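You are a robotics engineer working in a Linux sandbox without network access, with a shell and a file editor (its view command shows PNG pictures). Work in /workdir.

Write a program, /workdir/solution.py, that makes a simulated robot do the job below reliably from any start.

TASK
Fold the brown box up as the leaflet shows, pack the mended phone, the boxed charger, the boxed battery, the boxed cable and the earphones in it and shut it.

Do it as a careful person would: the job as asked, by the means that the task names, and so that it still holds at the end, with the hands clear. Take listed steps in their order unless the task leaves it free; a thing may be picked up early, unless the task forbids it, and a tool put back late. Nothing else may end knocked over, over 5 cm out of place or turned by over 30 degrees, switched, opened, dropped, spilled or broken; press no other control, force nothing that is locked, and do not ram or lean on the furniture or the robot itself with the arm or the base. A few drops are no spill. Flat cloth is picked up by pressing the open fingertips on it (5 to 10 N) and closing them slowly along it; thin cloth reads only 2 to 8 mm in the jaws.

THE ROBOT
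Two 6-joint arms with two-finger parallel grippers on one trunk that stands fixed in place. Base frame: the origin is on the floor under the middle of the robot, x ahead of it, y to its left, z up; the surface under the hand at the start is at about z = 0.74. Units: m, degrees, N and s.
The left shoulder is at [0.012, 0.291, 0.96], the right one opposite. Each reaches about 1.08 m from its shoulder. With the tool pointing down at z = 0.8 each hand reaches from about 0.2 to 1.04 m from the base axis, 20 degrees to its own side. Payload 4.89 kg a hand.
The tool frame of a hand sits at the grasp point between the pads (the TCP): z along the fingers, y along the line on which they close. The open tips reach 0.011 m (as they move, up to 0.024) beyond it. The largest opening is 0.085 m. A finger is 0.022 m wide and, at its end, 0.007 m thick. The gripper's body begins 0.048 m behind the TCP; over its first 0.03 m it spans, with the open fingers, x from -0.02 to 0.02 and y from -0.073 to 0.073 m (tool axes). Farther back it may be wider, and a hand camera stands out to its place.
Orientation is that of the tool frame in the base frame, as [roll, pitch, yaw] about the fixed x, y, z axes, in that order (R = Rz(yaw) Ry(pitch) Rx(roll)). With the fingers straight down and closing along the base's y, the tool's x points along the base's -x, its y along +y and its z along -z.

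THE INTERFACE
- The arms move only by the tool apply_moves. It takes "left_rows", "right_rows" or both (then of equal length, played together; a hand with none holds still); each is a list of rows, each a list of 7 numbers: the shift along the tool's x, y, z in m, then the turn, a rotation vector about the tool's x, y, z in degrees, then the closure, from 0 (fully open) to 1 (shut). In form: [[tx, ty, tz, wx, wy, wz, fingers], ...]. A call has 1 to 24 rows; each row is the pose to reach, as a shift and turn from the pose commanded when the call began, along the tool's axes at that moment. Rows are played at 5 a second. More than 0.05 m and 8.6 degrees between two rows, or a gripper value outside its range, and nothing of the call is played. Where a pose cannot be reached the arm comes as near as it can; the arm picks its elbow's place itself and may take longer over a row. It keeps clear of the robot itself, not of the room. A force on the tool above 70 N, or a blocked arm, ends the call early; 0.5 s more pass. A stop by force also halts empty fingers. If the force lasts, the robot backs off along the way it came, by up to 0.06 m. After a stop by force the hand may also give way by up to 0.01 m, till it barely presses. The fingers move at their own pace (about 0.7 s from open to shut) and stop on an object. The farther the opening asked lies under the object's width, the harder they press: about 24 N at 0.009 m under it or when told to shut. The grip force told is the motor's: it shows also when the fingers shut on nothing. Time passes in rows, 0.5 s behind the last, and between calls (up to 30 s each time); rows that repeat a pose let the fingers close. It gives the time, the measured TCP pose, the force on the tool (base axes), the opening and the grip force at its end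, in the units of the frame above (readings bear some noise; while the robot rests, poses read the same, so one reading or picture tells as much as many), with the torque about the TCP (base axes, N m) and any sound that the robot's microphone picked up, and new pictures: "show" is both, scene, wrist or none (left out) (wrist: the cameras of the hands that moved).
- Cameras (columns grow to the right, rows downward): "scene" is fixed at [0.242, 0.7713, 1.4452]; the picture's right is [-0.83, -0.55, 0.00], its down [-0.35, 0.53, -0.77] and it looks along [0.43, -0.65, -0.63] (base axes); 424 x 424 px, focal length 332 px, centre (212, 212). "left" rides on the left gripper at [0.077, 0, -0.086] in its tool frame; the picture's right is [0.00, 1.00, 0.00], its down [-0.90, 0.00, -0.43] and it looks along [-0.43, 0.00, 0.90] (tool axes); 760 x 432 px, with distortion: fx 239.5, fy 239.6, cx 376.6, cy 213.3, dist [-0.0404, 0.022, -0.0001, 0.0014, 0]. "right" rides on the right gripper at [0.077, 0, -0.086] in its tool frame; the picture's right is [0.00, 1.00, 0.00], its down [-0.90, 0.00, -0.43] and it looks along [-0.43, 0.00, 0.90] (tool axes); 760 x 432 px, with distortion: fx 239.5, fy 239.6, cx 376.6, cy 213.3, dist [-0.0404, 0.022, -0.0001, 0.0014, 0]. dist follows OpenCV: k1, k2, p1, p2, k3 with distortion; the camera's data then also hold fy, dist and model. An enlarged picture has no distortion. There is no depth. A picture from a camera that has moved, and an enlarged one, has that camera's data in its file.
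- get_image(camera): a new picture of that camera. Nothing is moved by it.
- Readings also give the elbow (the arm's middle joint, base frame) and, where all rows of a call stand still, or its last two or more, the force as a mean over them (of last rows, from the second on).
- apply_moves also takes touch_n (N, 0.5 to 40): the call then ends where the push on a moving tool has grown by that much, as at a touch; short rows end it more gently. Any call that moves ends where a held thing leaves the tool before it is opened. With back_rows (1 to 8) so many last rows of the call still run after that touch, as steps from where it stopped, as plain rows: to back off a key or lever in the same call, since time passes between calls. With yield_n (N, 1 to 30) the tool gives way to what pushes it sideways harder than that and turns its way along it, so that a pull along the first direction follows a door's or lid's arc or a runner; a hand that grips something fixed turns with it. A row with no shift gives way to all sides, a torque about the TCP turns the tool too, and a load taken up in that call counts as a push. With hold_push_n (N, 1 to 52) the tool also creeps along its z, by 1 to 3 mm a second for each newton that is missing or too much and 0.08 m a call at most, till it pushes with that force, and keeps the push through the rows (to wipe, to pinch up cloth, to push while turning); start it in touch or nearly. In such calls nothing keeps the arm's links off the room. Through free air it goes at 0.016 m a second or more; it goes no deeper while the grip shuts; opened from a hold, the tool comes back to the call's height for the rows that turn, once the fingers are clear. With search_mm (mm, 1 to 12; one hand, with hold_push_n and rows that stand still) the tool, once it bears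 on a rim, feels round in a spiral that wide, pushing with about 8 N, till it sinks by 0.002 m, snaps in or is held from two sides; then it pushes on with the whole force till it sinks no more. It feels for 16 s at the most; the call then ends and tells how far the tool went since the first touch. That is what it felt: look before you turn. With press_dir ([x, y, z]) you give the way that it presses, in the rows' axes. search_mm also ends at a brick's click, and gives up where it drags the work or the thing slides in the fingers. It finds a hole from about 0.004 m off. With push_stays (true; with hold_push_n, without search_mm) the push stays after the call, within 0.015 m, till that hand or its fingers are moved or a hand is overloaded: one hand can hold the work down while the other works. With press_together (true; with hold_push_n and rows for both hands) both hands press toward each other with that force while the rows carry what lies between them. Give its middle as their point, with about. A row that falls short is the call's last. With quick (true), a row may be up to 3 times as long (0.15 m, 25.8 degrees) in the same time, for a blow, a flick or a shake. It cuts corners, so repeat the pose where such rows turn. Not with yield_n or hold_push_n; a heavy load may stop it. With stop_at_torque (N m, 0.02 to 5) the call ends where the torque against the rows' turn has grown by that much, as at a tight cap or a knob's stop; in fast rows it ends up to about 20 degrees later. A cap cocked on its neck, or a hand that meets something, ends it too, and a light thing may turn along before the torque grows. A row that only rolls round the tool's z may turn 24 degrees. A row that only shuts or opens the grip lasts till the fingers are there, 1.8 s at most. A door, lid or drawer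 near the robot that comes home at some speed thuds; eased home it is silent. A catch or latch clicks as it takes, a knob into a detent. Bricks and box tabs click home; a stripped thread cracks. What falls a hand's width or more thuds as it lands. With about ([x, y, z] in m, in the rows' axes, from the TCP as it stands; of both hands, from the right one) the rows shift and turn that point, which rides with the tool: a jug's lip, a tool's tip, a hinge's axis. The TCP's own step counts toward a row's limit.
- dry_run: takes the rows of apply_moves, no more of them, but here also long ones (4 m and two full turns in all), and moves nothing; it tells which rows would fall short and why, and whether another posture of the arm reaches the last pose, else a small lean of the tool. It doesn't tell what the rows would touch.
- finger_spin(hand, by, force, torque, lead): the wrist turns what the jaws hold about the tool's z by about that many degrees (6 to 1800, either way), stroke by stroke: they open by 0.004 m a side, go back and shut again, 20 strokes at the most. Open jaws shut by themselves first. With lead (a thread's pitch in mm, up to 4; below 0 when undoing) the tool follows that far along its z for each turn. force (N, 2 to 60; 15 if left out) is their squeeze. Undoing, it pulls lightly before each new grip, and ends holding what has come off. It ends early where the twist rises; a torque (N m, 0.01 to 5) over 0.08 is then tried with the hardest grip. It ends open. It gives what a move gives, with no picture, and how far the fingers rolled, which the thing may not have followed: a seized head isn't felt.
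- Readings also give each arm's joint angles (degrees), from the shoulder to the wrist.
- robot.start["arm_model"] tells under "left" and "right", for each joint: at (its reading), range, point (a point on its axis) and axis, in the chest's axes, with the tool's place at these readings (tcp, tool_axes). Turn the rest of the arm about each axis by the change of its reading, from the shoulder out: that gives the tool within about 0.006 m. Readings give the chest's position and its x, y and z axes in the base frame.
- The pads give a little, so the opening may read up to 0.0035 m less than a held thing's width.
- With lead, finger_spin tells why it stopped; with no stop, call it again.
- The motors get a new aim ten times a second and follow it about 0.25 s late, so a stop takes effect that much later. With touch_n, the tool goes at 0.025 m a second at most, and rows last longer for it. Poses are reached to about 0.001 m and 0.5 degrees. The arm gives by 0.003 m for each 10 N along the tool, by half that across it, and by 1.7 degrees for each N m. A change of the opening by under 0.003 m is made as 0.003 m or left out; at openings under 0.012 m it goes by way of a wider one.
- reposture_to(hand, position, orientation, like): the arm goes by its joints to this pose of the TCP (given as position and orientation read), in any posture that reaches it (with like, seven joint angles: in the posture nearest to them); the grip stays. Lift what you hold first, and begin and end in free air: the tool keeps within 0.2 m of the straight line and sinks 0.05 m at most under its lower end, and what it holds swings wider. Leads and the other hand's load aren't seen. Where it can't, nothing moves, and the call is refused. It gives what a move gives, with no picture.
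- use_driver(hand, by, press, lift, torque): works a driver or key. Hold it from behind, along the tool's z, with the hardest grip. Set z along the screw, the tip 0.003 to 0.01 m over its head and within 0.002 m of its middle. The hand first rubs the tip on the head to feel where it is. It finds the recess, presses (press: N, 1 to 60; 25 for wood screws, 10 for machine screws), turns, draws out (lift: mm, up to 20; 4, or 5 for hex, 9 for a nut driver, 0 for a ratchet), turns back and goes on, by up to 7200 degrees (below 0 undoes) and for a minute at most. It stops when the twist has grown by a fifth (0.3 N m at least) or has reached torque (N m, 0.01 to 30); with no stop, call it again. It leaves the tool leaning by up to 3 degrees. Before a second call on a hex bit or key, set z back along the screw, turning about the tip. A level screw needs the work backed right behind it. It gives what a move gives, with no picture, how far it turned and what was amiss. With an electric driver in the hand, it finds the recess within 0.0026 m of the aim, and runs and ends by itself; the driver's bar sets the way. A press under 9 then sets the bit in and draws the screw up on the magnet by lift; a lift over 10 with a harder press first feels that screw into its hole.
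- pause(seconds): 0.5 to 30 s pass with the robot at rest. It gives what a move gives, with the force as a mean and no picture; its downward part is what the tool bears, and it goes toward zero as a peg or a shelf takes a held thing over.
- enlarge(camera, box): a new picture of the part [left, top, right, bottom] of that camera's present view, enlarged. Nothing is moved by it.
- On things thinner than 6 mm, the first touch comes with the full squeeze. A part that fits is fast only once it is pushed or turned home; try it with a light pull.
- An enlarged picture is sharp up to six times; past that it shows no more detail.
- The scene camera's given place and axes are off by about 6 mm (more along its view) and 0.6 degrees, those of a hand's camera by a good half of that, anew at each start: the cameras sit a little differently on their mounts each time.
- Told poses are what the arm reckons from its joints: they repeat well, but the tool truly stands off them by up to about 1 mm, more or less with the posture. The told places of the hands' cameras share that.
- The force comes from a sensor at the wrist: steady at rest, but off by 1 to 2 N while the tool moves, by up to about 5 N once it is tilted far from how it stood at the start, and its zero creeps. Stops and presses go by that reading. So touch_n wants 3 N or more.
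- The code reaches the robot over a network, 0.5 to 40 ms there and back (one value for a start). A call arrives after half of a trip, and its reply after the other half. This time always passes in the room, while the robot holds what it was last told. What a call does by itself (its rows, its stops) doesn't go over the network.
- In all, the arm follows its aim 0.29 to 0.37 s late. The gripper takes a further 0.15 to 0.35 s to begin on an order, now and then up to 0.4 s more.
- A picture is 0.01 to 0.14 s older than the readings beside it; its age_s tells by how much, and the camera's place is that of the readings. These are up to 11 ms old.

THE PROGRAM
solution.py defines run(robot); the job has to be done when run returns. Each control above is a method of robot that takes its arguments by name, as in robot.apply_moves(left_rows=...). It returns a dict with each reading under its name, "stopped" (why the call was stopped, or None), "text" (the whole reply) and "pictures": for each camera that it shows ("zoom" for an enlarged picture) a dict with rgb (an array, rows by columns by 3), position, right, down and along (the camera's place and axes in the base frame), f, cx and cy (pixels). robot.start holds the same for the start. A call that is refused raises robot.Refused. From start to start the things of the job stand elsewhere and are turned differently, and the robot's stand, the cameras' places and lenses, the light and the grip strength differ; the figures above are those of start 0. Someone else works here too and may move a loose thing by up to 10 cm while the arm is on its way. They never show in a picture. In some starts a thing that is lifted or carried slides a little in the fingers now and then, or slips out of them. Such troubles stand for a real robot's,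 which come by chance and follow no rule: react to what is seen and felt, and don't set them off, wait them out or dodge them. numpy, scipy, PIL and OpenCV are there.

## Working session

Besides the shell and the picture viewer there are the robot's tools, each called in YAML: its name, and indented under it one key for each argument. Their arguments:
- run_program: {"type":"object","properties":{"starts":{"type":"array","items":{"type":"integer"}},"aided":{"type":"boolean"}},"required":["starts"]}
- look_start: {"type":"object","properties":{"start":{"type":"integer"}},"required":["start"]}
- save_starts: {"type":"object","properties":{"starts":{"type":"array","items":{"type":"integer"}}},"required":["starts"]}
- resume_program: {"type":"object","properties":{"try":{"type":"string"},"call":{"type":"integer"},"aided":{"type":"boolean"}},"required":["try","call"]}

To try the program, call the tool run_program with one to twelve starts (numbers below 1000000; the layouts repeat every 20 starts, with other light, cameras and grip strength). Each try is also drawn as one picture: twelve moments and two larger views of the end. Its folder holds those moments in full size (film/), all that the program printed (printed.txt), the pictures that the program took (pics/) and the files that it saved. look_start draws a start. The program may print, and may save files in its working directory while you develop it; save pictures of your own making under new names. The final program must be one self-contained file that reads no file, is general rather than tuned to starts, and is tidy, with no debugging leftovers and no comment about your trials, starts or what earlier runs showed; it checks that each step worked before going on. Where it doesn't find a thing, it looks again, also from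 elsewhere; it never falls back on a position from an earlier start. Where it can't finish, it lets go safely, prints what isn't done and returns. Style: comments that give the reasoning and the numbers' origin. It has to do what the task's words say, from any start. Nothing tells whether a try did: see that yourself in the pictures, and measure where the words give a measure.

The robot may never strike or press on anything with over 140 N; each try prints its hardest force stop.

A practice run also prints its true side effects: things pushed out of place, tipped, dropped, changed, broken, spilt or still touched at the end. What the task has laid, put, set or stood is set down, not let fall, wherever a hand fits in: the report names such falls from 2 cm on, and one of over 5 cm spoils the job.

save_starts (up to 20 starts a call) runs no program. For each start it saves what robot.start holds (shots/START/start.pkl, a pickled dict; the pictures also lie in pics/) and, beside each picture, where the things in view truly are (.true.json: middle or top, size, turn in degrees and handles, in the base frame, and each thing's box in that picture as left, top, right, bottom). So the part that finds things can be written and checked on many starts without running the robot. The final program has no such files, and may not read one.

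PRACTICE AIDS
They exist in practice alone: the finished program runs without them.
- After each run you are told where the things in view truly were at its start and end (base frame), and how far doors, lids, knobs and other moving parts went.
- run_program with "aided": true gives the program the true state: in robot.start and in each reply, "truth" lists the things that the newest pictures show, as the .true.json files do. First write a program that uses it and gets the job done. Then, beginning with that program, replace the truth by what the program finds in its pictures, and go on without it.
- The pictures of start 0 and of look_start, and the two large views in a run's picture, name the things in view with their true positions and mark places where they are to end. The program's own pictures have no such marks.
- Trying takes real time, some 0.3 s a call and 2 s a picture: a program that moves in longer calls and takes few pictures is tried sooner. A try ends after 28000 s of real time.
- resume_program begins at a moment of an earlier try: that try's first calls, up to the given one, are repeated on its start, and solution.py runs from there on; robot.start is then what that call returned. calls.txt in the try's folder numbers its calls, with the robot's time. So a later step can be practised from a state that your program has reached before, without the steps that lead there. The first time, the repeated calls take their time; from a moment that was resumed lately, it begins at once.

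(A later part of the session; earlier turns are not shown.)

```bash
cd /workdir && cat src/a_head.py src/d_view.py src/e_room.py
```

```text
"""Fold the brown box as its leaflet shows, pack the five things in it and shut it.

Lengths in the robot's base frame are in metres. Lengths on the box are in millimetres, in the box's
own frame: u from the front wall to the back wall, v to the left, z up, origin under the middle of the
base. Angles are in degrees; a crease reads 0 when flat and 90 when folded square.
"""
import itertools
from collections import defaultdict, namedtuple

import cv2
import numpy as np
from scipy import ndimage
from scipy.spatial import cKDTree
from scipy.spatial.transform import Rotation

X, Y, Z = np.eye(3)
HANDS = ('left', 'right')
OTHER = {'left': 'right', 'right': 'left'}
TABLE = 0.74                        # height of the bench top, from the robot's description
OPEN = 85.0                         # widest opening of the jaws, mm
CAMERA = np.array([0.077, 0, -0.086])   # a hand camera's place, and its right, down and along, in the tool's frame
CAMERA_AXES = np.array([[0, 1, 0], [-0.903, 0, -0.43], [-0.43, 0, 0.903]]).T

Pose = namedtuple('Pose', 'p R w')  # TCP position, tool axes as columns, opening in mm


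class Failed(Exception):
    """A step that could not be done."""


def unit(v):
    return v / np.linalg.norm(v, axis=-1, keepdims=True)


def turn(axis, degrees):
    return cv2.Rodrigues(unit(np.asarray(axis, float)) * np.radians(degrees))[0]


def heading(degrees):
    return np.array([np.cos(np.radians(degrees)), np.sin(np.radians(degrees)), 0.0])


def lean(toward, degrees):
    """The rotation that leans the top of an upright tool toward a level direction."""
    return turn(np.cross(Z, toward), degrees)


def upright(jaws):
    """The tool's axes with the fingers straight down, closing along a level direction."""
    return np.array([np.cross(Z, jaws), jaws, -Z]).T


def wrap(degrees):
    return (degrees + 180) % 360 - 180


def angle_between(a, b):
    return np.degrees(np.arccos(np.clip((np.trace(a.T @ b) - 1) / 2, -1, 1)))


def tip_length(w):
    """How far the fingertips reach past the TCP, in mm: the fingers swing on an arc as they close."""
    return 9.6 + 13.8 * np.sqrt(max(0.0, 1 - (w / OPEN) ** 2))


def raised(pose, metres):
    return pose._replace(p=pose.p + Z * metres)


# ---------------------------------------------------------------------------------------------- seeing the box

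class View:
    """A picture freed of lens distortion, with its camera's place."""

    def __init__(self, picture, camera, mounts):
        self.camera, self.mounts = camera, mounts
        self.K = np.array([[picture['f'], 0, picture['cx'] - 0.5],
                           [0, picture.get('fy', picture['f']), picture['cy'] - 0.5], [0, 0, 1]])
        lens = np.array([0] * 5 if picture.get('dist') is None else picture['dist'], float)
        self.rgb = cv2.undistort(np.ascontiguousarray(picture['rgb']), self.K, lens)
        border = cv2.undistort(np.full(self.rgb.shape[:2], 255, np.uint8), self.K, lens) < 255
        self.told = (np.array(picture['position']),
                     np.array([picture['right'], picture['down'], picture['along']]).T)
        # Card is told from the bench by log(red / blue), which shade and exposure leave alone.
        smooth = cv2.GaussianBlur(self.rgb.astype(np.float32), (0, 0), 0.7) + 6
        self.brown = np.log(smooth[..., 0] / smooth[..., 2])
        self.light = smooth.mean(-1)
        self.hidden = cv2.dilate(border.astype(np.uint8), np.ones((5, 5), np.uint8))
        if camera != 'scene':
            # The own fingers are the dark grey patch that comes in from the bottom of the picture.
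            dark = (self.light < 0.42 * np.percentile(self.light, 75)) & (self.brown < 0.35)
            dark[:235] = False
            patches = ndimage.label(dark)[0]
            own = np.isin(patches, patches[-12:-4][patches[-12:-4] > 0])
            self.hidden |= cv2.dilate(own.astype(np.uint8), np.ones((13, 13), np.uint8))

    @property
    def place(self):
        """The camera's position and axes, with the error of its mount (shift, then turn) taken out."""
        position, axes = self.told
        error = self.mounts[self.camera]
        return position + axes @ error[:3], axes @ cv2.Rodrigues(np.radians(error[3:]))[0]

    def project(self, points):
        position, axes = self.place
        d = (points - position) @ axes @ self.K.T
        return d[..., :2] / np.maximum(d[..., 2:], 0.01)

    def rays(self, pixels):
        return unit(np.c_[pixels, np.ones(len(pixels))] @ np.linalg.inv(self.K).T @ self.place[1].T)

    def hide(self, balls, radii):
        """Leave out what lies behind these balls."""
        position, axes = self.place
        for ball, radius in zip(balls, radii):
            way = unit(ball - position)
            if way @ axes[:, 2] > 0.25:
                a = unit(np.cross(way, axes[:, 0]))
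                ring = [ball + 1.15 * radius * (a * h[0] + np.cross(way, a) * h[1])
                        for h in map(heading, range(0, 360, 30))]
                fill(self.hidden, self.project(np.array(ring)))

    def read(self, image, pixels):
        """The image's values at these pixels; NaN outside the picture and where it is hidden."""
        flat = pixels.reshape(-1, 2)[:, ::-1].T
        values = ndimage.map_coordinates(image, flat, order=1, cval=np.nan)
        values[ndimage.map_coordinates(self.hidden, flat, order=0, cval=1) > 0] = np.nan
        return values.reshape(pixels.shape[:-1])

    def from_above(self, image, grid, z=TABLE):
        """The image as it lies on a level plane; NaN where that is not seen."""
        pixels = self.project(grid.points(z)).astype(np.float32)
        values = cv2.remap(image.astype(np.float32), pixels, None, cv2.INTER_LINEAR)
        values[cv2.remap(self.hidden, pixels, None, cv2.INTER_NEAREST, borderValue=1) > 0] = np.nan
        return values

    def card(self, box=None):
        """Per pixel 1 for card, -1 for anything else and 0 for hidden.

        Card reads 0.34 browner than the bench, and the floor lies half way between. Once the box is found
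        it gives the card's own reading; before that the bench has to, though the bluer wall may mislead.
        """
        seen = self.hidden == 0
        inside = seen & (silhouette(box, self.project, seen.shape) > 0) if box else np.zeros_like(seen)
        if inside.sum() > 2000:
            level = np.percentile(self.brown[inside], 40) - 0.11
        else:
            level = np.percentile(self.brown[seen & (self.light > np.median(self.light))], 25) + 0.27
        return np.clip((self.brown - level) / 0.06, -1, 1) * seen


class Grid:
    """A square map of the bench round a middle point: columns along x, rows along y."""

    def __init__(self, middle, reach, cell):
        self.cell, self.size = cell, 2 * int(reach / cell) + 1
        self.corner = np.array(middle[:2]) - cell * (self.size // 2)

    def points(self, z=TABLE):
        x, y = np.meshgrid(*(self.corner[:, None] + self.cell * np.arange(self.size)))
        return np.dstack([x, y, np.full_like(x, z)])

    def cells(self, points):
        return (points[..., :2] - self.corner) / self.cell

    def read(self, image, points):
        return ndimage.map_coordinates(image, self.cells(points).T[::-1], order=1, mode='nearest').T


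def fill(image, polygon, value=1):
    cv2.fillPoly(image, [np.round(np.clip(polygon, -9000, 9000) * 8).astype(np.int32)], value, shift=3)


def silhouette(box, project, shape):
    mask = np.zeros(shape, np.uint8)
    slabs = box.slabs()
    for faces in np.split(project(np.concatenate(slabs, 1)), np.cumsum([slab.shape[1] for slab in slabs])[:-1], 1):
        for face in faces:
            fill(mask, face)
    return mask


def outline_points(view, box):
    """The rim samples that lie on the box's silhouette: panel, point, pixel and outward normal."""
    mask = silhouette(box, view.project, view.light.shape).astype(np.float32)
    outer, inner, ahead = (view.project(box.place(RIM_PANEL, RIM_POINT + shift))
                           for shift in (0, Z * CARD, RIM_WAY))
    normal = unit((ahead - outer)[:, ::-1] * [1, -1] + 1e-9)
    reach = abs(((inner - outer) * normal).sum(1, keepdims=True)) / 2 + 2
    one, two = (view.read(mask, (outer + inner) / 2 + k * reach * normal) for k in (1, -1))
    normal *= np.where(one < two, 1, -1)[:, None]
    top = ((inner - outer) * normal).sum(1, keepdims=True) > 0
    pixel = np.where(top, inner, outer)
    keep = (abs(one - two) > 0.9) & (view.read(mask, pixel + 5 * normal) < 0.1)
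    return RIM_PANEL[keep], (RIM_POINT + top * Z * CARD)[keep], pixel[keep], normal[keep]


def find_edges(view, pixel, normal, reach):
    """Along each normal, the offset in pixels of the best step from card to not card; NaN if there is none."""
    offsets = np.arange(-reach - 2, reach + 2.1, 0.5)
    line = pixel[:, None] + offsets[:, None] * normal[:, None]
    along = normal[:, None, ::-1] * [1, -1]
    profile = np.mean([view.read(view.brown, line + k * along) for k in (-1.5, 0, 1.5)], 0)
    step = np.nan_to_num(profile[:, :-6] - profile[:, 6:])
    offsets = offsets[3:-3]
    best = np.argmax((np.minimum(step, 0.35) + 0.1 * step) * (1 - 0.3 * abs(offsets) / reach), 1)
    weight = np.maximum(step - 0.5 * step[np.arange(len(step)), best][:, None], 0) + 1e-9
    weight *= abs(offsets - offsets[best][:, None]) <= 2
    return np.where(step[np.arange(len(step)), best] > 0.17, weight @ offsets / weight.sum(1), np.nan)


POSE_DOUBT = {'x': 0.02, 'y': 0.02, 'yaw': 5.0}
MOUNT_DOUBT = [0.004] * 3 + [0.4] * 3   # the cameras' stated errors, m and degrees


def fit_box(views, box, creases=(), calibrate=False, reaches=(12, 7, 4, 2.5, 2)):
    """Move the box, the named creases and, if asked, the camera mounts until the silhouette fits its edges.

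    Returns the box and the share of the silhouette in view that lies on an edge.
    """
    keys = list(POSE_DOUBT) + list(creases)
    cameras = sorted({view.camera for view in views}) if calibrate else []
    mounts = views[0].mounts
    doubt = np.array(list(POSE_DOUBT.values()) + [8.0] * len(creases) + MOUNT_DOUBT * len(cameras))
    prior = np.array([box[key] for key in keys] + [0.0] * 6 * len(cameras))
    values = np.concatenate([prior[:len(keys)]] + [mounts[camera] for camera in cameras])

    def unpack(values):
        mounts.update(zip(cameras, values[len(keys):].reshape(-1, 6)))
        return box.but(dict(zip(keys, values)))

    def misses(values):
        guess = unpack(values)
        return np.concatenate([((view.project(guess.place(panels, points)) - target) * normal).sum(1)
                               for view, panels, points, target, normal in matches])

    for reach in reaches:
        matches, sought = [], 0
        for view in views:
            panels, points, pixel, normal = outline_points(view, unpack(values))
            offset = find_edges(view, pixel, normal, reach)
            found = np.isfinite(offset)
            sought += len(offset)
            matches.append((view, panels[found], points[found],
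                            (pixel + offset[:, None] * normal)[found], normal[found]))
        miss = misses(values)
        if len(miss) < 30:
            return box, 0.0
        slope = np.array([(misses(values + step) - miss) * 100 for step in np.diag(doubt / 100)]).T
        change = np.zeros(len(values))
        for scale in np.geomspace(reach, max(reach / 3, 0.6), 6):
            # Neighbouring samples err alike, so each counts as a quarter of an independent one.
            weight = 0.25 / (1 + ((miss + slope @ change) / scale) ** 2)
            change = -np.linalg.solve(slope.T * weight @ slope + np.eye(len(values)),
                                      slope.T * weight @ miss + (values - prior) / doubt)
        values = values + change * doubt
    return unpack(values), (abs(misses(values)) < 1.2).sum() / sought


def search_box(views, box, reach, yaws):
    """The likeliest places of the box within reach (m) of where it is thought to be, by its silhouette."""
    grid, patch = Grid(box.world([0, 0, 0]), reach + 0.4, 0.004), Grid(box.world([0, 0, 0]), 0.4, 0.004)
    maps = [np.nan_to_num(view.from_above(view.card(), grid)) for view in views]
    found = []
    for yaw in yaws:
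        score = 0
        for view, seen in zip(views, maps):
            eye = view.place[0]
            inside = silhouette(box.but({'yaw': yaw}), lambda p: patch.cells(
                eye + (p - eye) * (TABLE - eye[2]) / (p[..., 2:] - eye[2])), (patch.size, patch.size))
            around = cv2.dilate(inside, np.ones((15, 15), np.uint8))
            score = score + cv2.matchTemplate(seen, 2.0 * inside.astype(np.float32) - around, cv2.TM_CCORR)
        _, best, _, cell = cv2.minMaxLoc(score)
        x, y = grid.corner + grid.cell * (np.array(cell) + patch.size // 2)
        found.append((best, box.but({'x': x, 'y': y, 'yaw': wrap(yaw)})))
    found.sort(key=lambda entry: -entry[0])
    distinct = []
    for _, guess in found:
        if all(abs(wrap(guess['yaw'] - other['yaw'])) > 20 for other in distinct):
            distinct.append(guess)
    return distinct[:3]


def read_creases(views, box, creases, starts):
    """The crease angles whose silhouette covers most card and least else, tried one by one from each start.

    An ear that is folded in stands on card and adds nothing to the silhouette; it is known by the dark flutes
    of its cut edge. Where the pictures do not tell, the box's present angles stand.
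    """
    ears = np.isin(RIM_PANEL, [k for k, name in enumerate(PANELS) if name in creases and 'ear' in name])
    tops = ears & (abs(RIM_POINT[:, 1]) > 144) & (abs(RIM_POINT[:, 0]) > 86)
    cues = []
    for view in views:
        card = view.card(box).astype(np.float32)
        dark = 1 - view.light / cv2.morphologyEx(view.light, cv2.MORPH_CLOSE, np.ones((7, 7), np.uint8))
        flutes = cv2.GaussianBlur(np.clip(dark - 0.07, 0, 0.25), (0, 0), 1.3)
        cues.append((view, card, flutes * (cv2.dilate(card, np.ones((5, 5), np.uint8)) > 0)))

    def score(guess):
        edges = guess.place(RIM_PANEL[tops], RIM_POINT[tops] + Z * CARD / 2)
        total = -3 * sum(min(abs(guess[name] - box[name]), 20) for name in creases)
        for view, card, flutes in cues:
            total += cv2.sumElems(card * silhouette(guess, view.project, card.shape))[0]
            total += 400 * np.nansum(view.read(flutes, view.project(edges)))
        return total

    found = []
    for start in starts:
        guess = box.but(start)
        for name in creases:
            angles = [guess[name], *(range(-60, 115, 3) if 'ear' in name else range(0, 115, 5))]
            guess = max((guess.but({name: angle}) for angle in angles), key=score)
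        found.append(guess)
    return max(found, key=score)


# ---------------------------------------------------------------------------------------------- seeing the room

MAT = np.array([0.218, 0.278])   # the mat that the things lie on, m
MAT_TOP = TABLE + 0.006


def tall_points(first, second):
    """Points of whatever stands well above the bench (leaflet, tools), from two views that differ by a shift."""
    grey = [cv2.normalize(np.log(view.light), None, 0, 255, cv2.NORM_MINMAX, cv2.CV_8U) for view in (first, second)]
    a = cv2.goodFeaturesToTrack(grey[0], 900, 0.01, 5, mask=1 - cv2.dilate(first.hidden, np.ones((9, 9), np.uint8)))
    if a is None:
        return np.zeros((0, 3))
    eyes = first.place[0], second.place[0]
    guess = second.project(eyes[0] + 0.5 * first.rays(a[:, 0])).astype(np.float32)[:, None]
    flow = dict(winSize=(15, 15), maxLevel=3, flags=cv2.OPTFLOW_USE_INITIAL_FLOW)
    b, there, _ = cv2.calcOpticalFlowPyrLK(grey[0], grey[1], a, guess.copy(), **flow)
    again, back, _ = cv2.calcOpticalFlowPyrLK(grey[1], grey[0], b, b - guess + a, **flow)
    a, b = a[:, 0], b[:, 0]
    one, two = first.rays(a), second.rays(b)
    normal = np.cross(one, two)
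    depth = (np.cross(eyes[1] - eyes[0], two) * normal).sum(1) / ((normal ** 2).sum(1) + 1e-12)
    points = eyes[0] + depth[:, None] * one
    keep = ((there & back)[:, 0] > 0) & (np.linalg.norm(again[:, 0] - a, axis=1) < 0.5)
    keep &= np.linalg.norm(second.project(points) - b, axis=1) < 0.7
    keep &= np.isfinite(second.read(second.light, b)) & (depth > 0.2) & (depth < 0.9)
    return points[keep & (points[:, 2] > TABLE + 0.045)]


class Bench:
    """The room as far as it is known before the first look round: a bare bench."""

    def gap(self, balls, clutter=True):
        """For each pose's hull the narrowest gap to the room."""
        return (balls[..., 2] - TABLE - Arm.RADII)[..., Arm.ALL_BUT_TIPS].min(-1)


class Room(Bench):
    """The bench's front edge, the wall at its end, the mat and all that stands about."""

    def __init__(self, views, pairs, box):
        self.grid = grid = Grid(box.world([60, 0, 0]), 0.95, 0.004)
        self.spots = grid.points()
        light = np.array([view.from_above(np.log(view.light), grid) for view in views])
        self.front = self.find_front(light, box)
        depth = self.depth(self.spots)
        bench = (depth > 0.015) & (depth < 0.72)
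        far = np.linalg.norm(self.spots - box.world(BALANCE), axis=-1)

        def common(layers, percentile):
            """What most views see in each cell, each taken against its own reading of the bare bench."""
            near = [layer[bench & (far < 0.6) & np.isfinite(layer)] for layer in layers]
            return self.agreed(np.array([layer - np.percentile(values, percentile)
                                         for layer, values in zip(layers, near) if len(values)]), 0.5)

        light = common(light, 50)
        brown = common([view.from_above(view.brown, grid) for view in views], 30)
        self.mat = self.find_mat((light < -0.6) & bench)
        self.wall = self.find_wall(light, brown, bench, box)

        # Flat clutter: the mat, and beyond the blank whatever is brown (the tools' leather tray).
        clutter = cv2.morphologyEx(((brown > 0.25) & bench & (far > 0.4)).astype(np.uint8),
                                   cv2.MORPH_OPEN, np.ones((5, 5), np.uint8))
        fill(clutter, grid.cells(self.mat))
        self.free = (ndimage.distance_transform_edt(1 - clutter) - ndimage.distance_transform_edt(clutter)) * grid.cell

        points = np.vstack([tall_points(*pair) for pair in pairs])
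        points = points[(self.depth(points) > 0) & (points @ self.wall[0] > self.wall[1] + 0.05)]
        if len(points):
            points = points[cKDTree(points).query_ball_point(points, 0.05, return_length=True) >= 4]
        # What is seen up there stands on something, and may go on above the picture: the leaflet is 0.35 m high.
        tops = np.where(points[:, 2] > TABLE + 0.12, TABLE + 0.36, points[:, 2] + 0.02)
        self.tall = cKDTree([[x, y, z] for (x, y, _), top in zip(points, tops) for z in np.arange(TABLE, top, 0.03)]
                            + [[0, 0, -1]])

    @staticmethod
    def agreed(layers, share):
        """Per cell the value that this share of the views that see it stay under."""
        rank = (share * np.maximum(np.isfinite(layers).sum(0) - 1, 0)).astype(int)
        return np.nan_to_num(np.take_along_axis(np.sort(layers, 0), rank[None], 0)[0])

    def find_front(self, light, box):
        """The normal and offset of the line with the most edge along it that passes between robot and blank."""
        # Only edges that lie in the bench's plane fall on the same cell from every viewpoint.
        slopes = np.array([np.gradient(cv2.GaussianBlur(layer, (7, 7), 1.2))[::-1] for layer in light])
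        edge = np.minimum(self.agreed(np.hypot(slopes[:, 0], slopes[:, 1]), 0.25) / 0.04, 1)
        blank = cv2.dilate(silhouette(box, self.grid.cells, edge.shape), np.ones((7, 7), np.uint8))
        use = (edge > 0.125) & (np.isfinite(light).sum(0) >= 2) & (blank == 0)
        across = unit(np.nansum(np.clip(slopes, -0.05, 0.05), 0)[:, use].T + 1e-9)
        offsets = np.arange(1000) * self.grid.cell - 2
        lines = []
        for normal in map(heading, np.arange(-75, 75.1, 0.5)):
            bins = np.round((self.spots[use] @ normal + 2) / self.grid.cell).astype(int)
            votes = ndimage.gaussian_filter1d(np.bincount(bins, (across @ normal[:2]) ** 8 * edge[use], 1000), 1)
            behind = box.world([0, 0, 0]) @ normal - offsets
            votes = (votes - ndimage.median_filter(votes, 21)) * ((offsets > 0.15) & (behind > 0.04) & (behind < 0.45))
            lines.append((votes.max(), normal, offsets[votes.argmax()]))
        return max(lines, key=lambda line: line[0])[1:]

    def find_wall(self, light, brown, bench, box):
        """The wall stands square to the front edge beyond the mat. Its foot is a dark line, and it is bluer."""
        normal = np.cross(Z, self.front[0])
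        normal *= np.sign(normal @ (box.world([0, 0, 0]) - self.mat.mean(0)))
        first = (self.mat @ normal).min() + 0.016
        bins = np.round((first - self.spots @ normal) / self.grid.cell).astype(int) * bench
        light, brown = (np.array([np.median(layer[bins == k]) if (bins == k).any() else 0 for k in range(1, 100)])
                        for layer in (light, brown))
        k = np.arange(6, 93)
        score = np.minimum(light[k - 6], light[k + 6]) - light[k] + 2 * (brown[k - 2] - brown[k + 2])
        return normal, first - (k[score.argmax()] + 1) * self.grid.cell

    def find_mat(self, dark):
        """The corners of the mat: the dark rectangle on the bench."""
        patch = Grid([0, 0], 0.22, self.grid.cell)
        found = []
        for angle in range(0, 180, 2):
            corners = np.array([[-1, -1, 0], [1, -1, 0], [1, 1, 0], [-1, 1, 0]]) * [*MAT / 2, 0] @ turn(Z, angle).T
            shape = np.zeros((patch.size, patch.size), np.float32)
            fill(shape, patch.cells(corners * 1.2), -1)
            fill(shape, patch.cells(corners))
            _, score, _, cell = cv2.minMaxLoc(cv2.matchTemplate(dark.astype(np.float32), shape, cv2.TM_CCORR))
            found.append((score, corners + self.spots[cell[1] + patch.size // 2, cell[0] + patch.size // 2]))
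        return max(found, key=lambda entry: entry[0])[1]

    def keep_clear(self, point, radius):
        self.free = np.minimum(self.free, np.linalg.norm((self.spots - point)[..., :2], axis=-1) - radius)

    def depth(self, points):
        """How far points lie in from the bench's front edge."""
        return points @ self.front[0] - self.front[1]

    def upright_gap(self, points):
        """The way to the wall or to anything tall. The wall is found to 1 cm; a sheet's margins bear no marks."""
        tall = self.tall.query(points, distance_upper_bound=0.2)[0]
        return np.minimum(points @ self.wall[0] - self.wall[1] - 0.008, np.minimum(tall, 0.2) - 0.03)

    def clutter_gap(self, points):
        """The way to the flat clutter, taken to be 3 cm high all over for the things that lie on it."""
        beside, above = self.grid.read(self.free, points), points[..., 2] - TABLE - 0.03
        return np.where(above > 0, np.hypot(np.maximum(beside, 0), above), beside)

    def gap(self, balls, clutter=True):
        gap = self.upright_gap(balls)
        if clutter:
            gap = np.minimum(gap, self.clutter_gap(balls))
        return np.minimum((gap - Arm.RADII).min(-1), super().gap(balls))

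    def box_gap(self, box):
        """By how much the box lies clear of everything, with the base wholly on the bench."""
        rim = box.rim()[::2]
        base = box.world([[u, v, 0] for u in (-83, 83) for v in (-113, 113)])
        return min(self.upright_gap(rim).min(), self.grid.read(self.free, rim).min(), self.depth(base).min() - 0.01)
```

```bash
cd /workdir && cat src/g_rig.py && cat dev/hook.py dev/t41.py && ls runs | tail -15
```

```text
# ---------------------------------------------------------------------------------------------- moving

class Rig:
    """The robot's two hands, driven by poses in the base frame."""

    def __init__(self, robot):
        self.robot, self.readings = robot, dict(robot.start)
        self.arms = {hand: Arm(robot.start, hand) for hand in HANDS}
        self.mounts = {camera: np.zeros(6) for camera in HANDS + ('scene',)}
        self.at = {hand: self.measured(hand) for hand in HANDS}   # the poses last commanded
        self.adrift = set()    # hands whose command has crept in a push, by an amount that is not told
        self.clicks = 0        # heard so far

    def note(self, reply):
        self.readings.update(reply)
        self.clicks += str(reply.get('heard') or '').count('click')
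        return reply

    def measured(self, hand):
        R = Rotation.from_euler('xyz', self.readings[hand + '_orientation'], degrees=True).as_matrix()
        return Pose(np.array(self.readings[hand + '_position']), R, min(self.width(hand), OPEN))

    def width(self, hand):
        return 1000 * self.readings[hand + '_grip_width']

    def force(self, hand):
        return np.array(self.readings[hand + '_ft_force'])

    def balls(self, hand):
        return self.arms[hand].hull([self.at[hand]])[0][0]

    def view(self, camera, picture=None):
        if picture is None:
            picture = self.note(self.robot.get_image(camera=camera))['pictures'][camera]
        view = View(picture, camera, self.mounts)
        for hand in HANDS:
            shown = Arm.LINKS if hand == camera else slice(None)
            view.hide(self.balls(hand)[shown], Arm.RADII[shown])
        return view

    def wait(self, seconds):
        self.note(self.robot.pause(seconds=seconds))

    def play(self, paths, step=0.04, rest=0, **options):
        """Take each hand through its poses, by at most step (m) a row, then stand for rest rows.

        Returns why the robot stopped early, or None.
        """
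        rows = {hand: [self.at[hand]] for hand in paths}
        for goals in zip(*paths.values()):
            legs = [(rows[hand][-1], goal) for hand, goal in zip(paths, goals)]
            count = int(np.ceil(max(max(np.linalg.norm(b.p - a.p) / step, angle_between(a.R, b.R) / 8, 1)
                                    for a, b in legs) - 1e-6))
            for hand, (a, b) in zip(paths, legs):
                spin = Rotation.from_matrix(a.R.T @ b.R).as_rotvec()
                rows[hand] += [Pose(a.p + (b.p - a.p) * k, a.R @ cv2.Rodrigues(spin * k)[0], b.w)
                               for k in np.arange(1, count + 1) / count]
        rows = {hand: poses[1:] + poses[-1:] * rest for hand, poses in rows.items()}
        for first in range(0, len(next(iter(rows.values()))), 24):
            batch = {hand: poses[first:first + 24] for hand, poses in rows.items()}
            try:
                stopped = self.note(self.robot.apply_moves(
                    **{hand + '_rows': [self.row(hand, pose) for pose in poses] for hand, poses in batch.items()},
                    **options))['stopped']
            except self.robot.Refused as refusal:
                raise Failed(f'a move was refused: {refusal}')
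            if not stopped and 'hold_push_n' not in options and any(self.short(hand, batch[hand][-1]) for hand in batch):
                self.wait(0.5)   # after fast rows the arm may only be late
            for hand, poses in batch.items():
                goal, now, force = poses[-1], self.measured(hand), self.force(hand)
                if 'hold_push_n' in options:
                    # The command lies deeper than the tool by the arm's give: 0.3 mm/N along it, 0.2 across.
                    goal = goal._replace(p=now.p - now.R @ ([2e-4, 2e-4, 3e-4] * (force @ now.R)))
                    self.adrift.add(hand)
                elif stopped or (hand in self.adrift and rest and np.linalg.norm(force) < 4):
                    goal = now._replace(w=goal.w)
                    self.adrift.discard(hand)
                elif self.short(hand, goal):
                    goal, stopped = now._replace(w=goal.w), 'the arm fell short of its pose'
                self.at[hand] = goal
            if stopped:
                return stopped
        return None

    def short(self, hand, pose):
        """Whether the hand stands farther from a pose than the force on it accounts for."""
        off = np.linalg.norm(self.measured(hand).p - pose.p)
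        return hand not in self.adrift and off > 0.006 + 0.0004 * np.linalg.norm(self.force(hand))

    def row(self, hand, pose):
        p, R, _ = self.at[hand]
        spin = np.degrees(Rotation.from_matrix(R.T @ pose.R).as_rotvec())
        return [float(value) for value in (*((pose.p - p) @ R), *spin, np.clip(1 - pose.w / OPEN, 0, 1))]

    def move(self, hand, *poses, **options):
        """A move that nothing is expected to stop."""
        stopped = self.play({hand: poses}, **options)
        if stopped:
            raise Failed(f'the {hand} hand was stopped: {stopped}')

    def touch(self, hand, pose, newtons=3, step=0.002):
        """Go slowly toward a pose; tells whether something was touched on the way."""
        return self.play({hand: [pose]}, step, touch_n=newtons) is not None

    def push(self, hand, way, newtons, rows=6):
        """Creep along a direction of the base frame until the tool pushes that hard, and keep pushing."""
        self.play({hand: [self.at[hand]]}, rest=rows, hold_push_n=newtons, push_stays=True,
                  press_dir=[float(value) for value in way @ self.at[hand].R])

    def squeeze(self, hand, *poses, **options):
        """A move with card between the jaws. Card that gives way reads as lost, so such a stop is gone past."""
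        for _ in range(5):
            stopped = self.play({hand: poses}, **options)
            if not stopped:
                return
            if 'held thing' not in stopped:
                raise Failed(f'the {hand} hand was stopped: {stopped}')
            poses = poses[np.argmin([np.linalg.norm(pose.p - self.at[hand].p) for pose in poses]):]

    def grip(self, hand, w):
        self.squeeze(hand, self.at[hand]._replace(w=w), rest=3)


def aimed(eye, target, side):
    """The open hand with its camera at eye, on the given level side of the tool, looking at the target.

    The target shows 12 degrees above the middle of the picture, clear of the fingers.
    """
    sight = unit(target - eye)
    y = unit(np.cross(sight, side))
    z = turn(y, 13) @ sight
    R = np.array([np.cross(y, z), y, z]).T
    return Pose(eye - R @ CAMERA, R, OPEN)


# ---- dev hook
import pickle, time as _t
LOG=[]; T={}
import builtins as _b
TRACE=[]; QUIET=True
def print(*a):
    TRACE.append(' '.join(map(str,a)))
    if not QUIET: _b.print(*a)
def true_box():
    b=T['brown box']; C=np.array(b['centre'][:2]); A=[];B=[]
    for n,t in T.items():
        k={'left side':(0,111.5),'right side':(0,-111.5),'front wall':(-81.5,0),'back wall':(81.5,0)}.get(n[10:])
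        if k and 'pivot' in t and t['stamp']==b['stamp']: A.append(k); B.append(t['pivot'][:2])
    A=np.array(A+[(0,0)])/1000; B=np.array(B+[C]); a=A-A.mean(0); c=B-B.mean(0)
    th=np.degrees(np.arctan2((a[:,0]*c[:,1]-a[:,1]*c[:,0]).sum(),(a*c).sum())) if len(A)>2 else b['yaw']+90
    C=B.mean(0)-turn(Z,th)[:2,:2]@A.mean(0); box=Box.flat(C[0],C[1],th)
    for n,t in T.items():
        k=n[10:].replace('lid wing','wing').replace('lid flap','flap')
        if 'now' in t and k in PANELS: box[k]=t['now']
    return box
_note,_view=Rig.note,Rig.view
CALLS=[0]; STATES={}
def note(self,reply):
    CALLS[0]+=reply is not self.robot.start
    if reply.get('pictures'):
        for t in reply.get('truth') or []: T[t['name']]=dict(t,stamp=len(LOG))
    if reply.get('stopped') and 'as was asked' not in reply['stopped']: print('   stop',reply['t'],reply['stopped'][:70])
    for l in reply.get('text','').splitlines():
        if 'short' in l and 'stopped' not in l: print('   TEXT',l[:200])
    if reply.get('heard'): print('   heard',reply['t'],reply['heard'])
    return _note(self,reply)
def view(self,camera,picture=None):
    if picture is None: picture=self.note(self.robot.get_image(camera=camera))['pictures'][camera]
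    elif not T: note(self,self.robot.start)
    p=dict(picture); p['rgb']=cv2.imencode('.png',np.ascontiguousarray(p['rgb']))[1].tobytes()
    import traceback
    LOG.append(dict(camera=camera,picture=p,at={h:tuple(a) for h,a in self.at.items()},truth=dict(T),t=self.readings['t'],mounts={k:v.copy() for k,v in self.mounts.items()},
        box=dict(JOB[0].box),by=[f.name for f in traceback.extract_stack()[-6:-1]]))
    return _view(self,camera,picture)
Rig.note,Rig.view=note,view
JOB=[]; _init=Job.__init__
def init(self,robot): _init(self,robot); JOB.append(self)
Job.__init__=init
def short(n): return ''.join(w[0] for w in n.split())
def report(job,tag,keys=()):
    s=f"{job.rig.readings['t']:.0f} {tag}"
    if 'brown box' in T:
        tb=true_box(); b=job.box
        s+=f" err={np.round(tb.local(b.world([0,0,0]))[:2],1).tolist()},{wrap(b['yaw']-tb['yaw']):.1f} "+' '.join(f"{short(k)}={b[k]:.0f}/{tb[k]:.0f}" for k in PANELS if k in keys or abs(b[k]-tb[k])>6)
    else: s+=' '+' '.join(f"{short(k)}={job.box[k]:.0f}" for k in keys)
    print(s)
def mark(job):
    r=job.rig
    STATES[CALLS[0]]=dict(box=dict(job.box),mounts={k:v.copy() for k,v in r.mounts.items()},at={h:tuple(a) for h,a in r.at.items()},adrift=set(r.adrift),pinned=job.pinned,seen_by=job.seen_by,T=dict(T),
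        left=[[s.name for s in st] for st in job.stages],arms={h:dict(a.__dict__) for h,a in r.arms.items()},things={k:tuple(v) for k,v in job.things.items()})
    return f'#{CALLS[0]}'
def save():
    open('trace.txt','w').write('\n'.join(TRACE)+'\n')
    if QUIET and TRACE: _b.print(TRACE[-1])
    pickle.dump(CALLLOG,open('calls.pkl','wb')); pickle.dump(LOG,open('log.pkl','wb')); R=JOB[0].planner.room
    if isinstance(R,Room): pickle.dump((STATES,dict(front=R.front,wall=R.wall,mat=R.mat,free=R.free<0,tall=R.tall.data.astype('f4'),grid=R.grid.__dict__)),open('state.pkl','wb'))
def restore(robot,blob,call):
    import zlib,base64
    s,r=pickle.loads(zlib.decompress(base64.b85decode(blob))); CALLS[0]=call
    robot.start.setdefault('arm_model',{h:{'point':[[0,0,0]]} for h in HANDS}); robot.start.setdefault('chest position',[0,0,0])
    job=Job(robot); rig=job.rig; T.update(s['T'])
    for h in HANDS: rig.arms[h].__dict__.update(s['arms'][h]); rig.at[h]=Pose(*s['at'][h])
    rig.mounts.update(s['mounts']); rig.adrift=s['adrift']; job.box=Box(s['box']); job.pinned=s['pinned']; job.seen_by=s['seen_by']
    job.stages=[x for x in ([q for q in st if any(q.name in l for l in s.get('left',[]))] for st in job.stages) if x]
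    if s['things']: job.things={k:Thing(*v) for k,v in s['things'].items()}
    R=job.planner.room=Room.__new__(Room); R.front,R.wall,R.mat=r['front'],r['wall'],r['mat']; R.tall=cKDTree(r['tall']); R.grid=Grid([0,0],1,1); R.grid.__dict__.update(r['grid'])
    R.spots=R.grid.points(); c=r['free']; R.free=(ndimage.distance_transform_edt(~c)-ndimage.distance_transform_edt(c))*R.grid.cell
    return job
_inspect,_attempt,_reloc,_survey=Job.inspect,Job.attempt,Job.relocate,Job.survey
def inspect(self,hand,step,before=None):
    _inspect(self,hand,step,before)
    if before or VERBOSE: report(self,f"  {'after' if before else 'before'} {hand[0]}",step.creases if before else ())
def attempt(self,step,plan):
    o=OTHER[plan.hand]
    if self.pins(o) and self.pinned[1] is plan.pin: print(f'   pinF{self.rig.force(o)[2]:.0f} d{1000*np.linalg.norm(self.rig.measured(o).p-pinning(self.box,plan.pin).p):.0f}')
    print(f"{self.rig.readings['t']:.0f} {mark(self)} {step.name} by {plan.hand} score {plan.score*1000:.0f} v{[i for i,v in enumerate(step.variants) if v is plan.variant][0]} skew {step.askew(plan.variant,plan.pin[0]):.2f} pin {plan.pin[0]} {np.degrees(np.arccos(-plan.pin[1][2,2])):.0f}"); _attempt(self,step,plan)
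def relocate(self,steps,later):
    b=self.box; t=_t.process_time(); _reloc(self,steps,later); report(self,f"relocated {np.round(1000*(self.box.world([68,0,0])-b.world([68,0,0])))[:2]} {self.box['yaw']-b['yaw']:.0f} cpu {_t.process_time()-t:.0f}")
def survey(self):
    _survey(self); R=self.planner.room; report(self,f"survey front {R.front[0][:2].round(2)} {R.front[1]:.3f} wall {R.wall[1]:.3f} tall {R.tall.n}")
Job.inspect,Job.attempt,Job.relocate,Job.survey=inspect,attempt,relocate,survey
VERBOSE=0
_pick,_place,_spot=Job.pick,Job.place,Job.spot
def pick(self,name,plan):
    print(f"{self.rig.readings['t']:.0f} {mark(self)} {name} {plan.hand} {plan.hold} {plan.spare} t{plan.tilt} {plan.slot} score {plan.score*1000:.0f}"); _pick(self,name,plan)
    print(f"   w {self.rig.width(plan.hand):.1f} g {self.rig.readings[plan.hand+'_grip_force']:.0f}")
def spot(self,view,near,reach,names,*a):
    seen=_spot(self,view,near,reach,names,*a)
    print('   spot',' '.join(f"{n.split()[-1][:3]}:"+('-' if n not in seen else f"{1000*np.linalg.norm(self.things[n].foot[:2]-T[n]['centre'][:2]):.0f}/{wrap(self.things[n].yaw-T[n]['yaw']):.0f}" if n in T else 'y') for n in names)); return seen
Job.pick,Job.spot=pick,spot
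def resume(robot,cams=('scene','left','right')):
    job=Job(robot)
    for c in cams: job.rig.view(c)
    for t in T.values(): t['stamp']=0
    job.box=true_box(); return job
def say(job,hand,tag,keys=(),pic=True):
    rig=job.rig
    if pic: rig.view(hand)
    tb=true_box(); m=rig.measured(hand); tip=job.box.local(m.p+m.R[:,2]*tip_length(m.w)/1000)
    print(tag,'tip',tip.round(1),'F',(rig.force(hand)@job.box.axes).round(1),f'w{rig.width(hand):.1f}',' '.join(f'{short(k)}={tb[k]:.1f}' for k in keys))
def padsay(job,h,out,K):
    rig=job.rig; box=job.box
    def s(tag):
        rig.view(h); tb=true_box(); m=rig.measured(h); sg=np.sign(m.R[:,1]@(box.axes@out))
        tip=box.local(m.p+m.R@[0,sg*m.w/2000,tip_length(m.w)/1000])
        print(tag,'pad',tip.round(1),'F',(rig.force(h)@box.axes).round(1),f'w{rig.width(h):.1f} g{rig.readings[h+"_grip_force"]:.0f}',' '.join(f'{short(k)}={tb[k]:.1f}' for k in K),'box',box.local(tb.world([0,0,0]))[:2].round(1),f"{tb['yaw']-box['yaw']:.1f}")
    return s
_play=Rig.play; CALLLOG=[]
def play(self,paths,step=0.04,rest=0,**o):
    before=dict(self.at); r=_play(self,paths,step,rest,**o)
    CALLLOG.append((CALLS[0],self.readings['t'],{h:tuple(p[-1]) for h,p in paths.items()},o,r,{h:tuple(self.measured(h)) for h in HANDS},self.readings['text']))
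    for h in paths:
        m=self.measured(h); j=self.readings[h+'_joint angles']
        if r and 'fell short' in r: print(f"   SHORT#{CALLS[0]} {h[0]} n{len(paths[h])} F{np.linalg.norm(self.force(h)):.0f} j{j}")
        if abs(abs(j[6])-abs(self.arms[h].roll(m.p,m.R)))>4: print(f"   POSTURE#{CALLS[0]} {h[0]} roll {self.arms[h].roll(m.p,m.R):.0f} j{j}")
    return r
Rig.play=play
exec(open('dev/core.py').read())
L=pickle.load(open('runs/088_start25/log.pkl','rb'))
tiles=[]
for i,e in enumerate(L):
    if e['t']>860 and e['t']<920 or 1230<e['t']<1262:
        p=dict(e['picture']); p['rgb']=cv2.imdecode(np.frombuffer(p['rgb'],np.uint8),1)
        v=View(p,e['camera'],e['mounts']); px=v.project(np.array([[0.659,-0.198,0.759]]))[0]
        print(i,e['t'],e['camera'],e['by'][-3:],px.round(),e['truth'].get('boxed cable',{}).get('centre'))
        if e['camera']!='scene' and len(tiles)<6 and 0<px[0]<760 and 0<px[1]<432:
            im=p['rgb'].copy(); cv2.circle(im,tuple(int(a) for a in px),45,(255,0,0),1); cv2.putText(im,str(i),(5,20),0,.7,(255,255,0),2); tiles.append(im)
while len(tiles)<6: tiles.append(tiles[0]*0)
Image.fromarray(np.vstack([np.hstack(tiles[k:k+2]) for k in (0,2,4)])).save('pics/t.png')
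print(L[-1]['truth']['boxed cable'])
085_start18
086_start0
087_start0
088_start20
088_start24
088_start25
088_start26
088_start27
088_start28
088_start30
088_start32
088_start33
088_start35
088_start36
088_start39
```

View /workdir/pics/t.png

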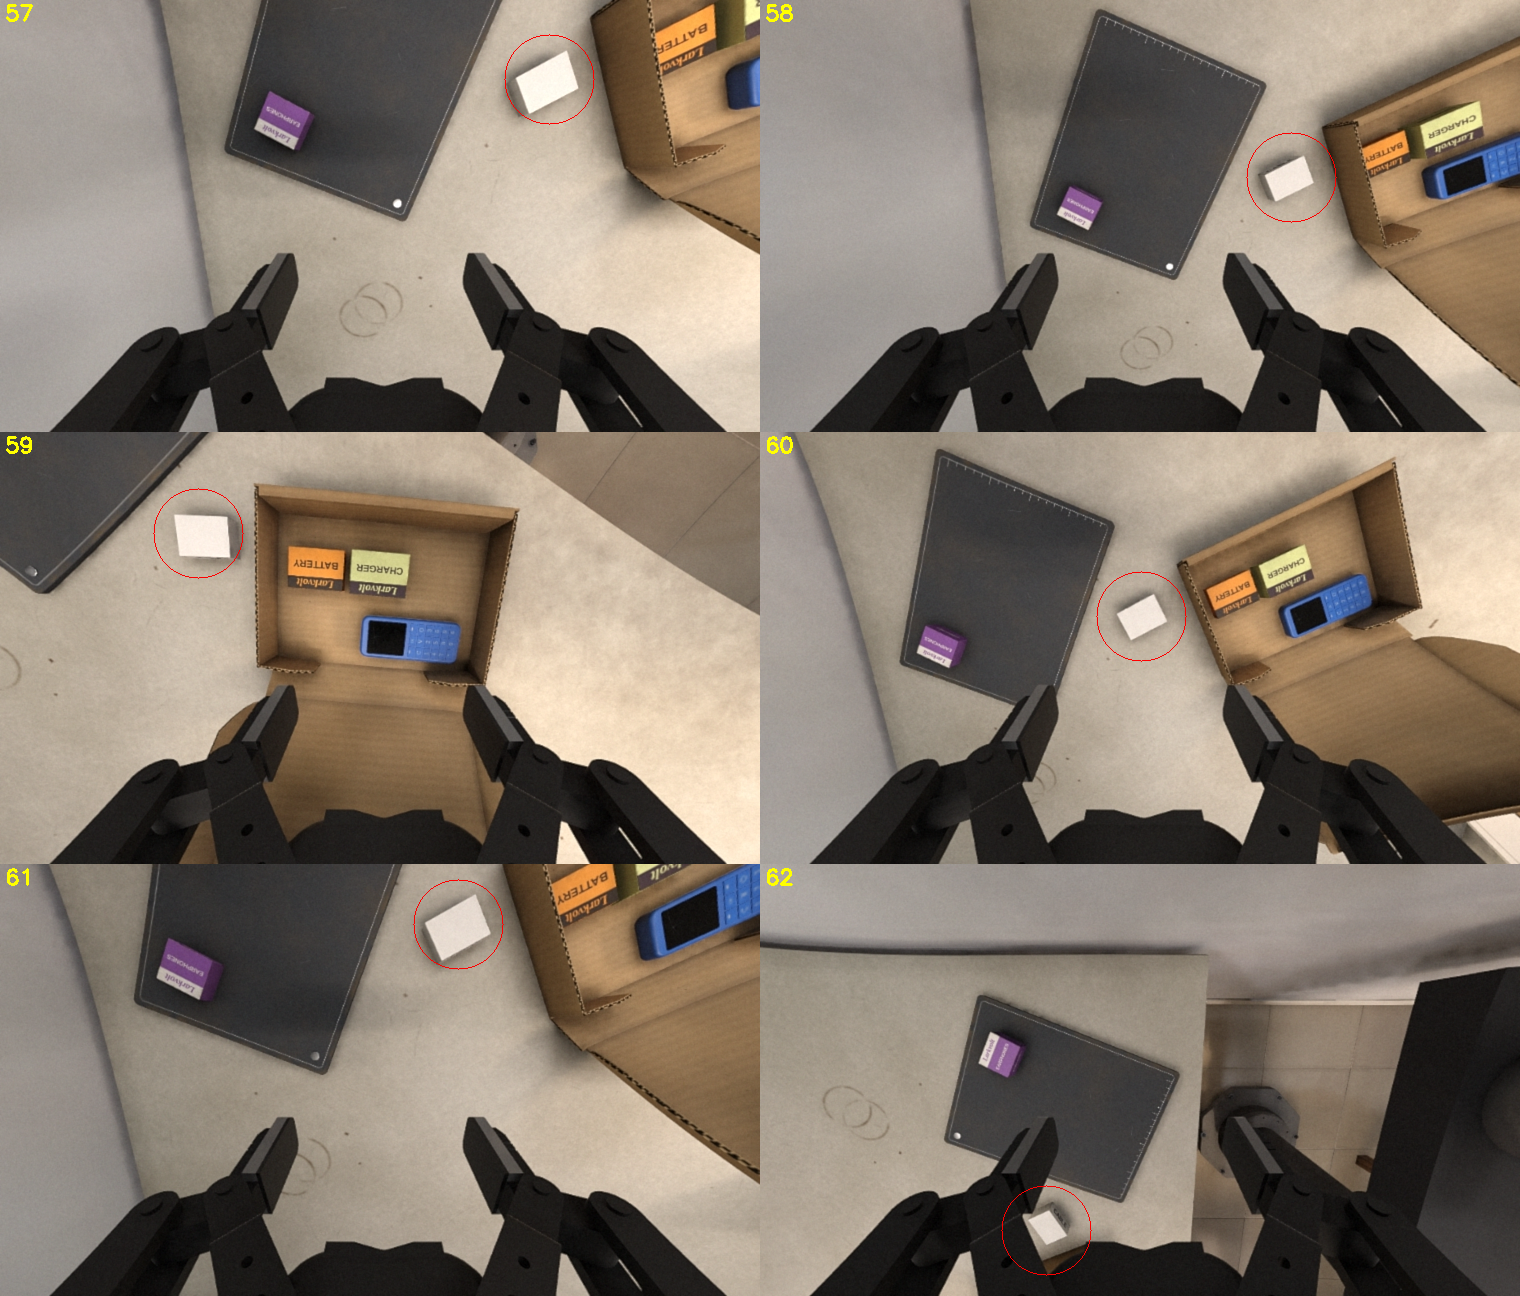

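```bash
cd /workdir && cat dev/tt.sh; for s in 25; do echo == $s; grep -n -A200 "packing it" runs/088_start$s/trace.txt | cut -c1-170; done
```

```text
#!/bin/sh
# compact traces
for d in /workdir/runs/$1*; do echo "== $d"; python3 - "$d/trace.txt" <<'P'
import sys,re
out=''
for l in open(sys.argv[1]):
    l=l.rstrip()
    if re.match(r'   (spot|w |heard)',l) and not (len(sys.argv)>2): 
        if 'heard' in l and 'click' not in l: out+=' HEARD'+l[8:60]
        continue
    l=l.replace('np.int64','').replace('stopped in ','').replace('the held thing left the tool; the','LEFT').replace(' score ',' s').replace(' skew 0.00','').replace('the force on the tool passed its limit','FORCE')
    if l.startswith('   '): out+=' '+l.strip()[:110]
    elif '  after' in l: out+=' ->'+l.split('after')[1][2:]
    else: out+='\n'+l[:170]
print(out)
P
done
== 25
45:packing it #273
46-   spot pho:1/1 cha:1/0 bat:0/0 cab:1/-1 ear:1/-1
47-757 #276 mended phone right (1, 1, 0, 4) 20 t0 (46, 38, 270) score 30
48-   spot pho:1/0
49-   w 42.9 g 18
50-   spot pho:2/0
51-787 #292 boxed charger right (0, -1, 0, 4) 20 t0 (-18, 0, 270) score 26
52-   spot cha:1/0
53-   w 55.7 g 8
54-   spot cha:2/0
55-816 #308 boxed battery right (1, 1, 12, 4) 20 t0 (-18, -65, 270) score 27
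56-   spot bat:1/0
57-   w 40.0 g 20
58-   spot bat:1/1
59-847 #324 boxed cable right (1, 1, 0, 4) 20 t0 (-18, 65, 270) score 29
60-   spot cab:1/-1
61-   w 37.7 g 9
62-   stop 865.0 stopped in row 10 (right hand): the held thing left the tool; the comm
63-boxed cable: the right hand was stopped: stopped in row 10 (right hand): the held thing left the tool; the commanded pose is now the measured one
64-   spot pho:- cha:- bat:- cab:- ear:1/0
65-   spot pho:- cha:- bat:- cab:- ear:1/0
66-   spot pho:1/0 cha:0/1 bat:1/1 cab:- ear:-
67-   spot pho:2/0 cha:1/1 bat:0/-2 cab:- ear:1/27
68-   spot pho:- cha:- bat:- cab:- ear:1/0
69-   spot pho:- cha:- bat:- cab:- ear:1/0
70-   spot pho:- cha:- bat:1/-2 cab:- ear:-
71-   spot pho:- cha:- bat:- cab:- ear:1/0
72-the boxed cable was not found
73-916 #356 earphones right (1, 1, 24, np.int64(9)) 20 t0 (-18, 65, 270) score 23
74-   spot ear:1/0
75-   w 39.7 g 8
76-   spot ear:6/0
77-   spot pho:2/0 cha:1/1 bat:1/1 cab:- ear:1/-1
78-   spot cab:-
79-963 #378 boxed cable right (1, 1, 0, 4) 20 t0 (42, -44, 270) score 22
80-   spot cab:-
81-boxed cable: it is no longer where it was
82-   spot pho:- cha:- bat:- cab:- ear:-
83-   spot pho:- cha:- bat:- cab:- ear:-
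84-   spot pho:1/0 cha:0/1 bat:1/2 cab:- ear:1/-1
85-   spot pho:2/0 cha:1/1 bat:0/-2 cab:- ear:1/0
86-   spot pho:- cha:- bat:- cab:- ear:-
87-   spot pho:- cha:- bat:- cab:- ear:-
88-   spot pho:- cha:- bat:1/-2 cab:- ear:-
89-   spot pho:- cha:- bat:- cab:- ear:-
90-the boxed cable was not found
91-   spot pho:1/-1 cha:0/1 bat:1/2 cab:- ear:0/-1
92-   spot cab:-
93-1024 #403 boxed cable right (1, 1, 0, 4) 20 t0 (42, -44, 270) score 24
94-   spot cab:-
95-boxed cable: it is no longer where it was
96-   spot pho:- cha:- bat:- cab:- ear:-
97-   spot pho:- cha:- bat:- cab:- ear:-
98-   spot pho:1/0 cha:0/1 bat:1/2 cab:- ear:1/-1
99-   spot pho:2/0 cha:1/1 bat:0/-2 cab:- ear:1/-1
100-   spot pho:- cha:- bat:- cab:- ear:-
101-   spot pho:- cha:- bat:- cab:- ear:-
102-   spot pho:- cha:- bat:1/-2 cab:- ear:-
103-   spot pho:- cha:- bat:- cab:- ear:-
104-the boxed cable was not found
105-   spot pho:2/0 cha:0/1 bat:1/2 cab:- ear:0/-1
106-   spot cab:-
107:packing it: not in the box: boxed cable
108:packing it #429
109-1088 #429 mended phone left (1, 1, 0, 4) 12 t0 (46, 38, 270) score 26
110-   spot pho:2/0
111-   w 42.9 g 16
112-   spot pho:3/0
113-1114 #445 boxed charger left (1, 1, -34, np.int64(14)) 12 t0 (-18, 0, 270) score 14
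114-   spot cha:3/1
115-   w 41.5 g 8
116-   spot cha:3/1
117-1140 #461 boxed battery right (1, 1, 12, 4) 20 t5 (-18, -65, 270) score 22
118-   spot bat:1/1
119-   w 40.9 g 20
120-   spot bat:1/1
121-1171 #478 boxed cable right (1, 1, 0, np.int64(9)) 20 t0 (42, -50, 270) score 15
122-   spot cab:-
123-boxed cable: it is no longer where it was
124-   spot pho:- cha:- bat:- cab:- ear:-
125-   spot pho:- cha:- bat:- cab:- ear:-
126-   spot pho:1/-1 cha:0/1 bat:0/1 cab:- ear:2/-1
127-   spot pho:2/0 cha:2/-1 bat:1/1 cab:- ear:2/-1
128-   spot pho:- cha:- bat:- cab:- ear:-
129-   spot pho:- cha:- bat:- cab:- ear:-
130-   spot pho:- cha:- bat:2/1 cab:- ear:-
131-   spot pho:- cha:- bat:- cab:- ear:-
132-the boxed cable was not found
133-1212 #497 earphones left (1, 1, 0, np.int64(9)) 12 t0 (-18, 65, 270) score 22
134-   spot ear:3/0
135-   w 39.7 g 8
136-   spot ear:3/0
137-   spot pho:1/0 cha:1/1 bat:1/1 cab:- ear:0/0
138-   spot cab:208/-2
139-shutting it #521
140-1268   after l err=[-1.8, 0.4],0.1 wt=82/88 bw=42/41 l=6/6 lbe=94/86 lw=59/58 rw=55/59
141-1309   after l err=[-0.3, -0.2],-0.2 wt=82/88 bw=91/90 l=59/60 f=92/101 lw=88/87 rw=87/99
142-1338   after l err=[-2.1, -0.0],-0.3 wt=82/88 bw=91/90 l=89/91 f=92/100 lw=90/88 rw=89/99
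143-The box is folded, packed and shut.
```

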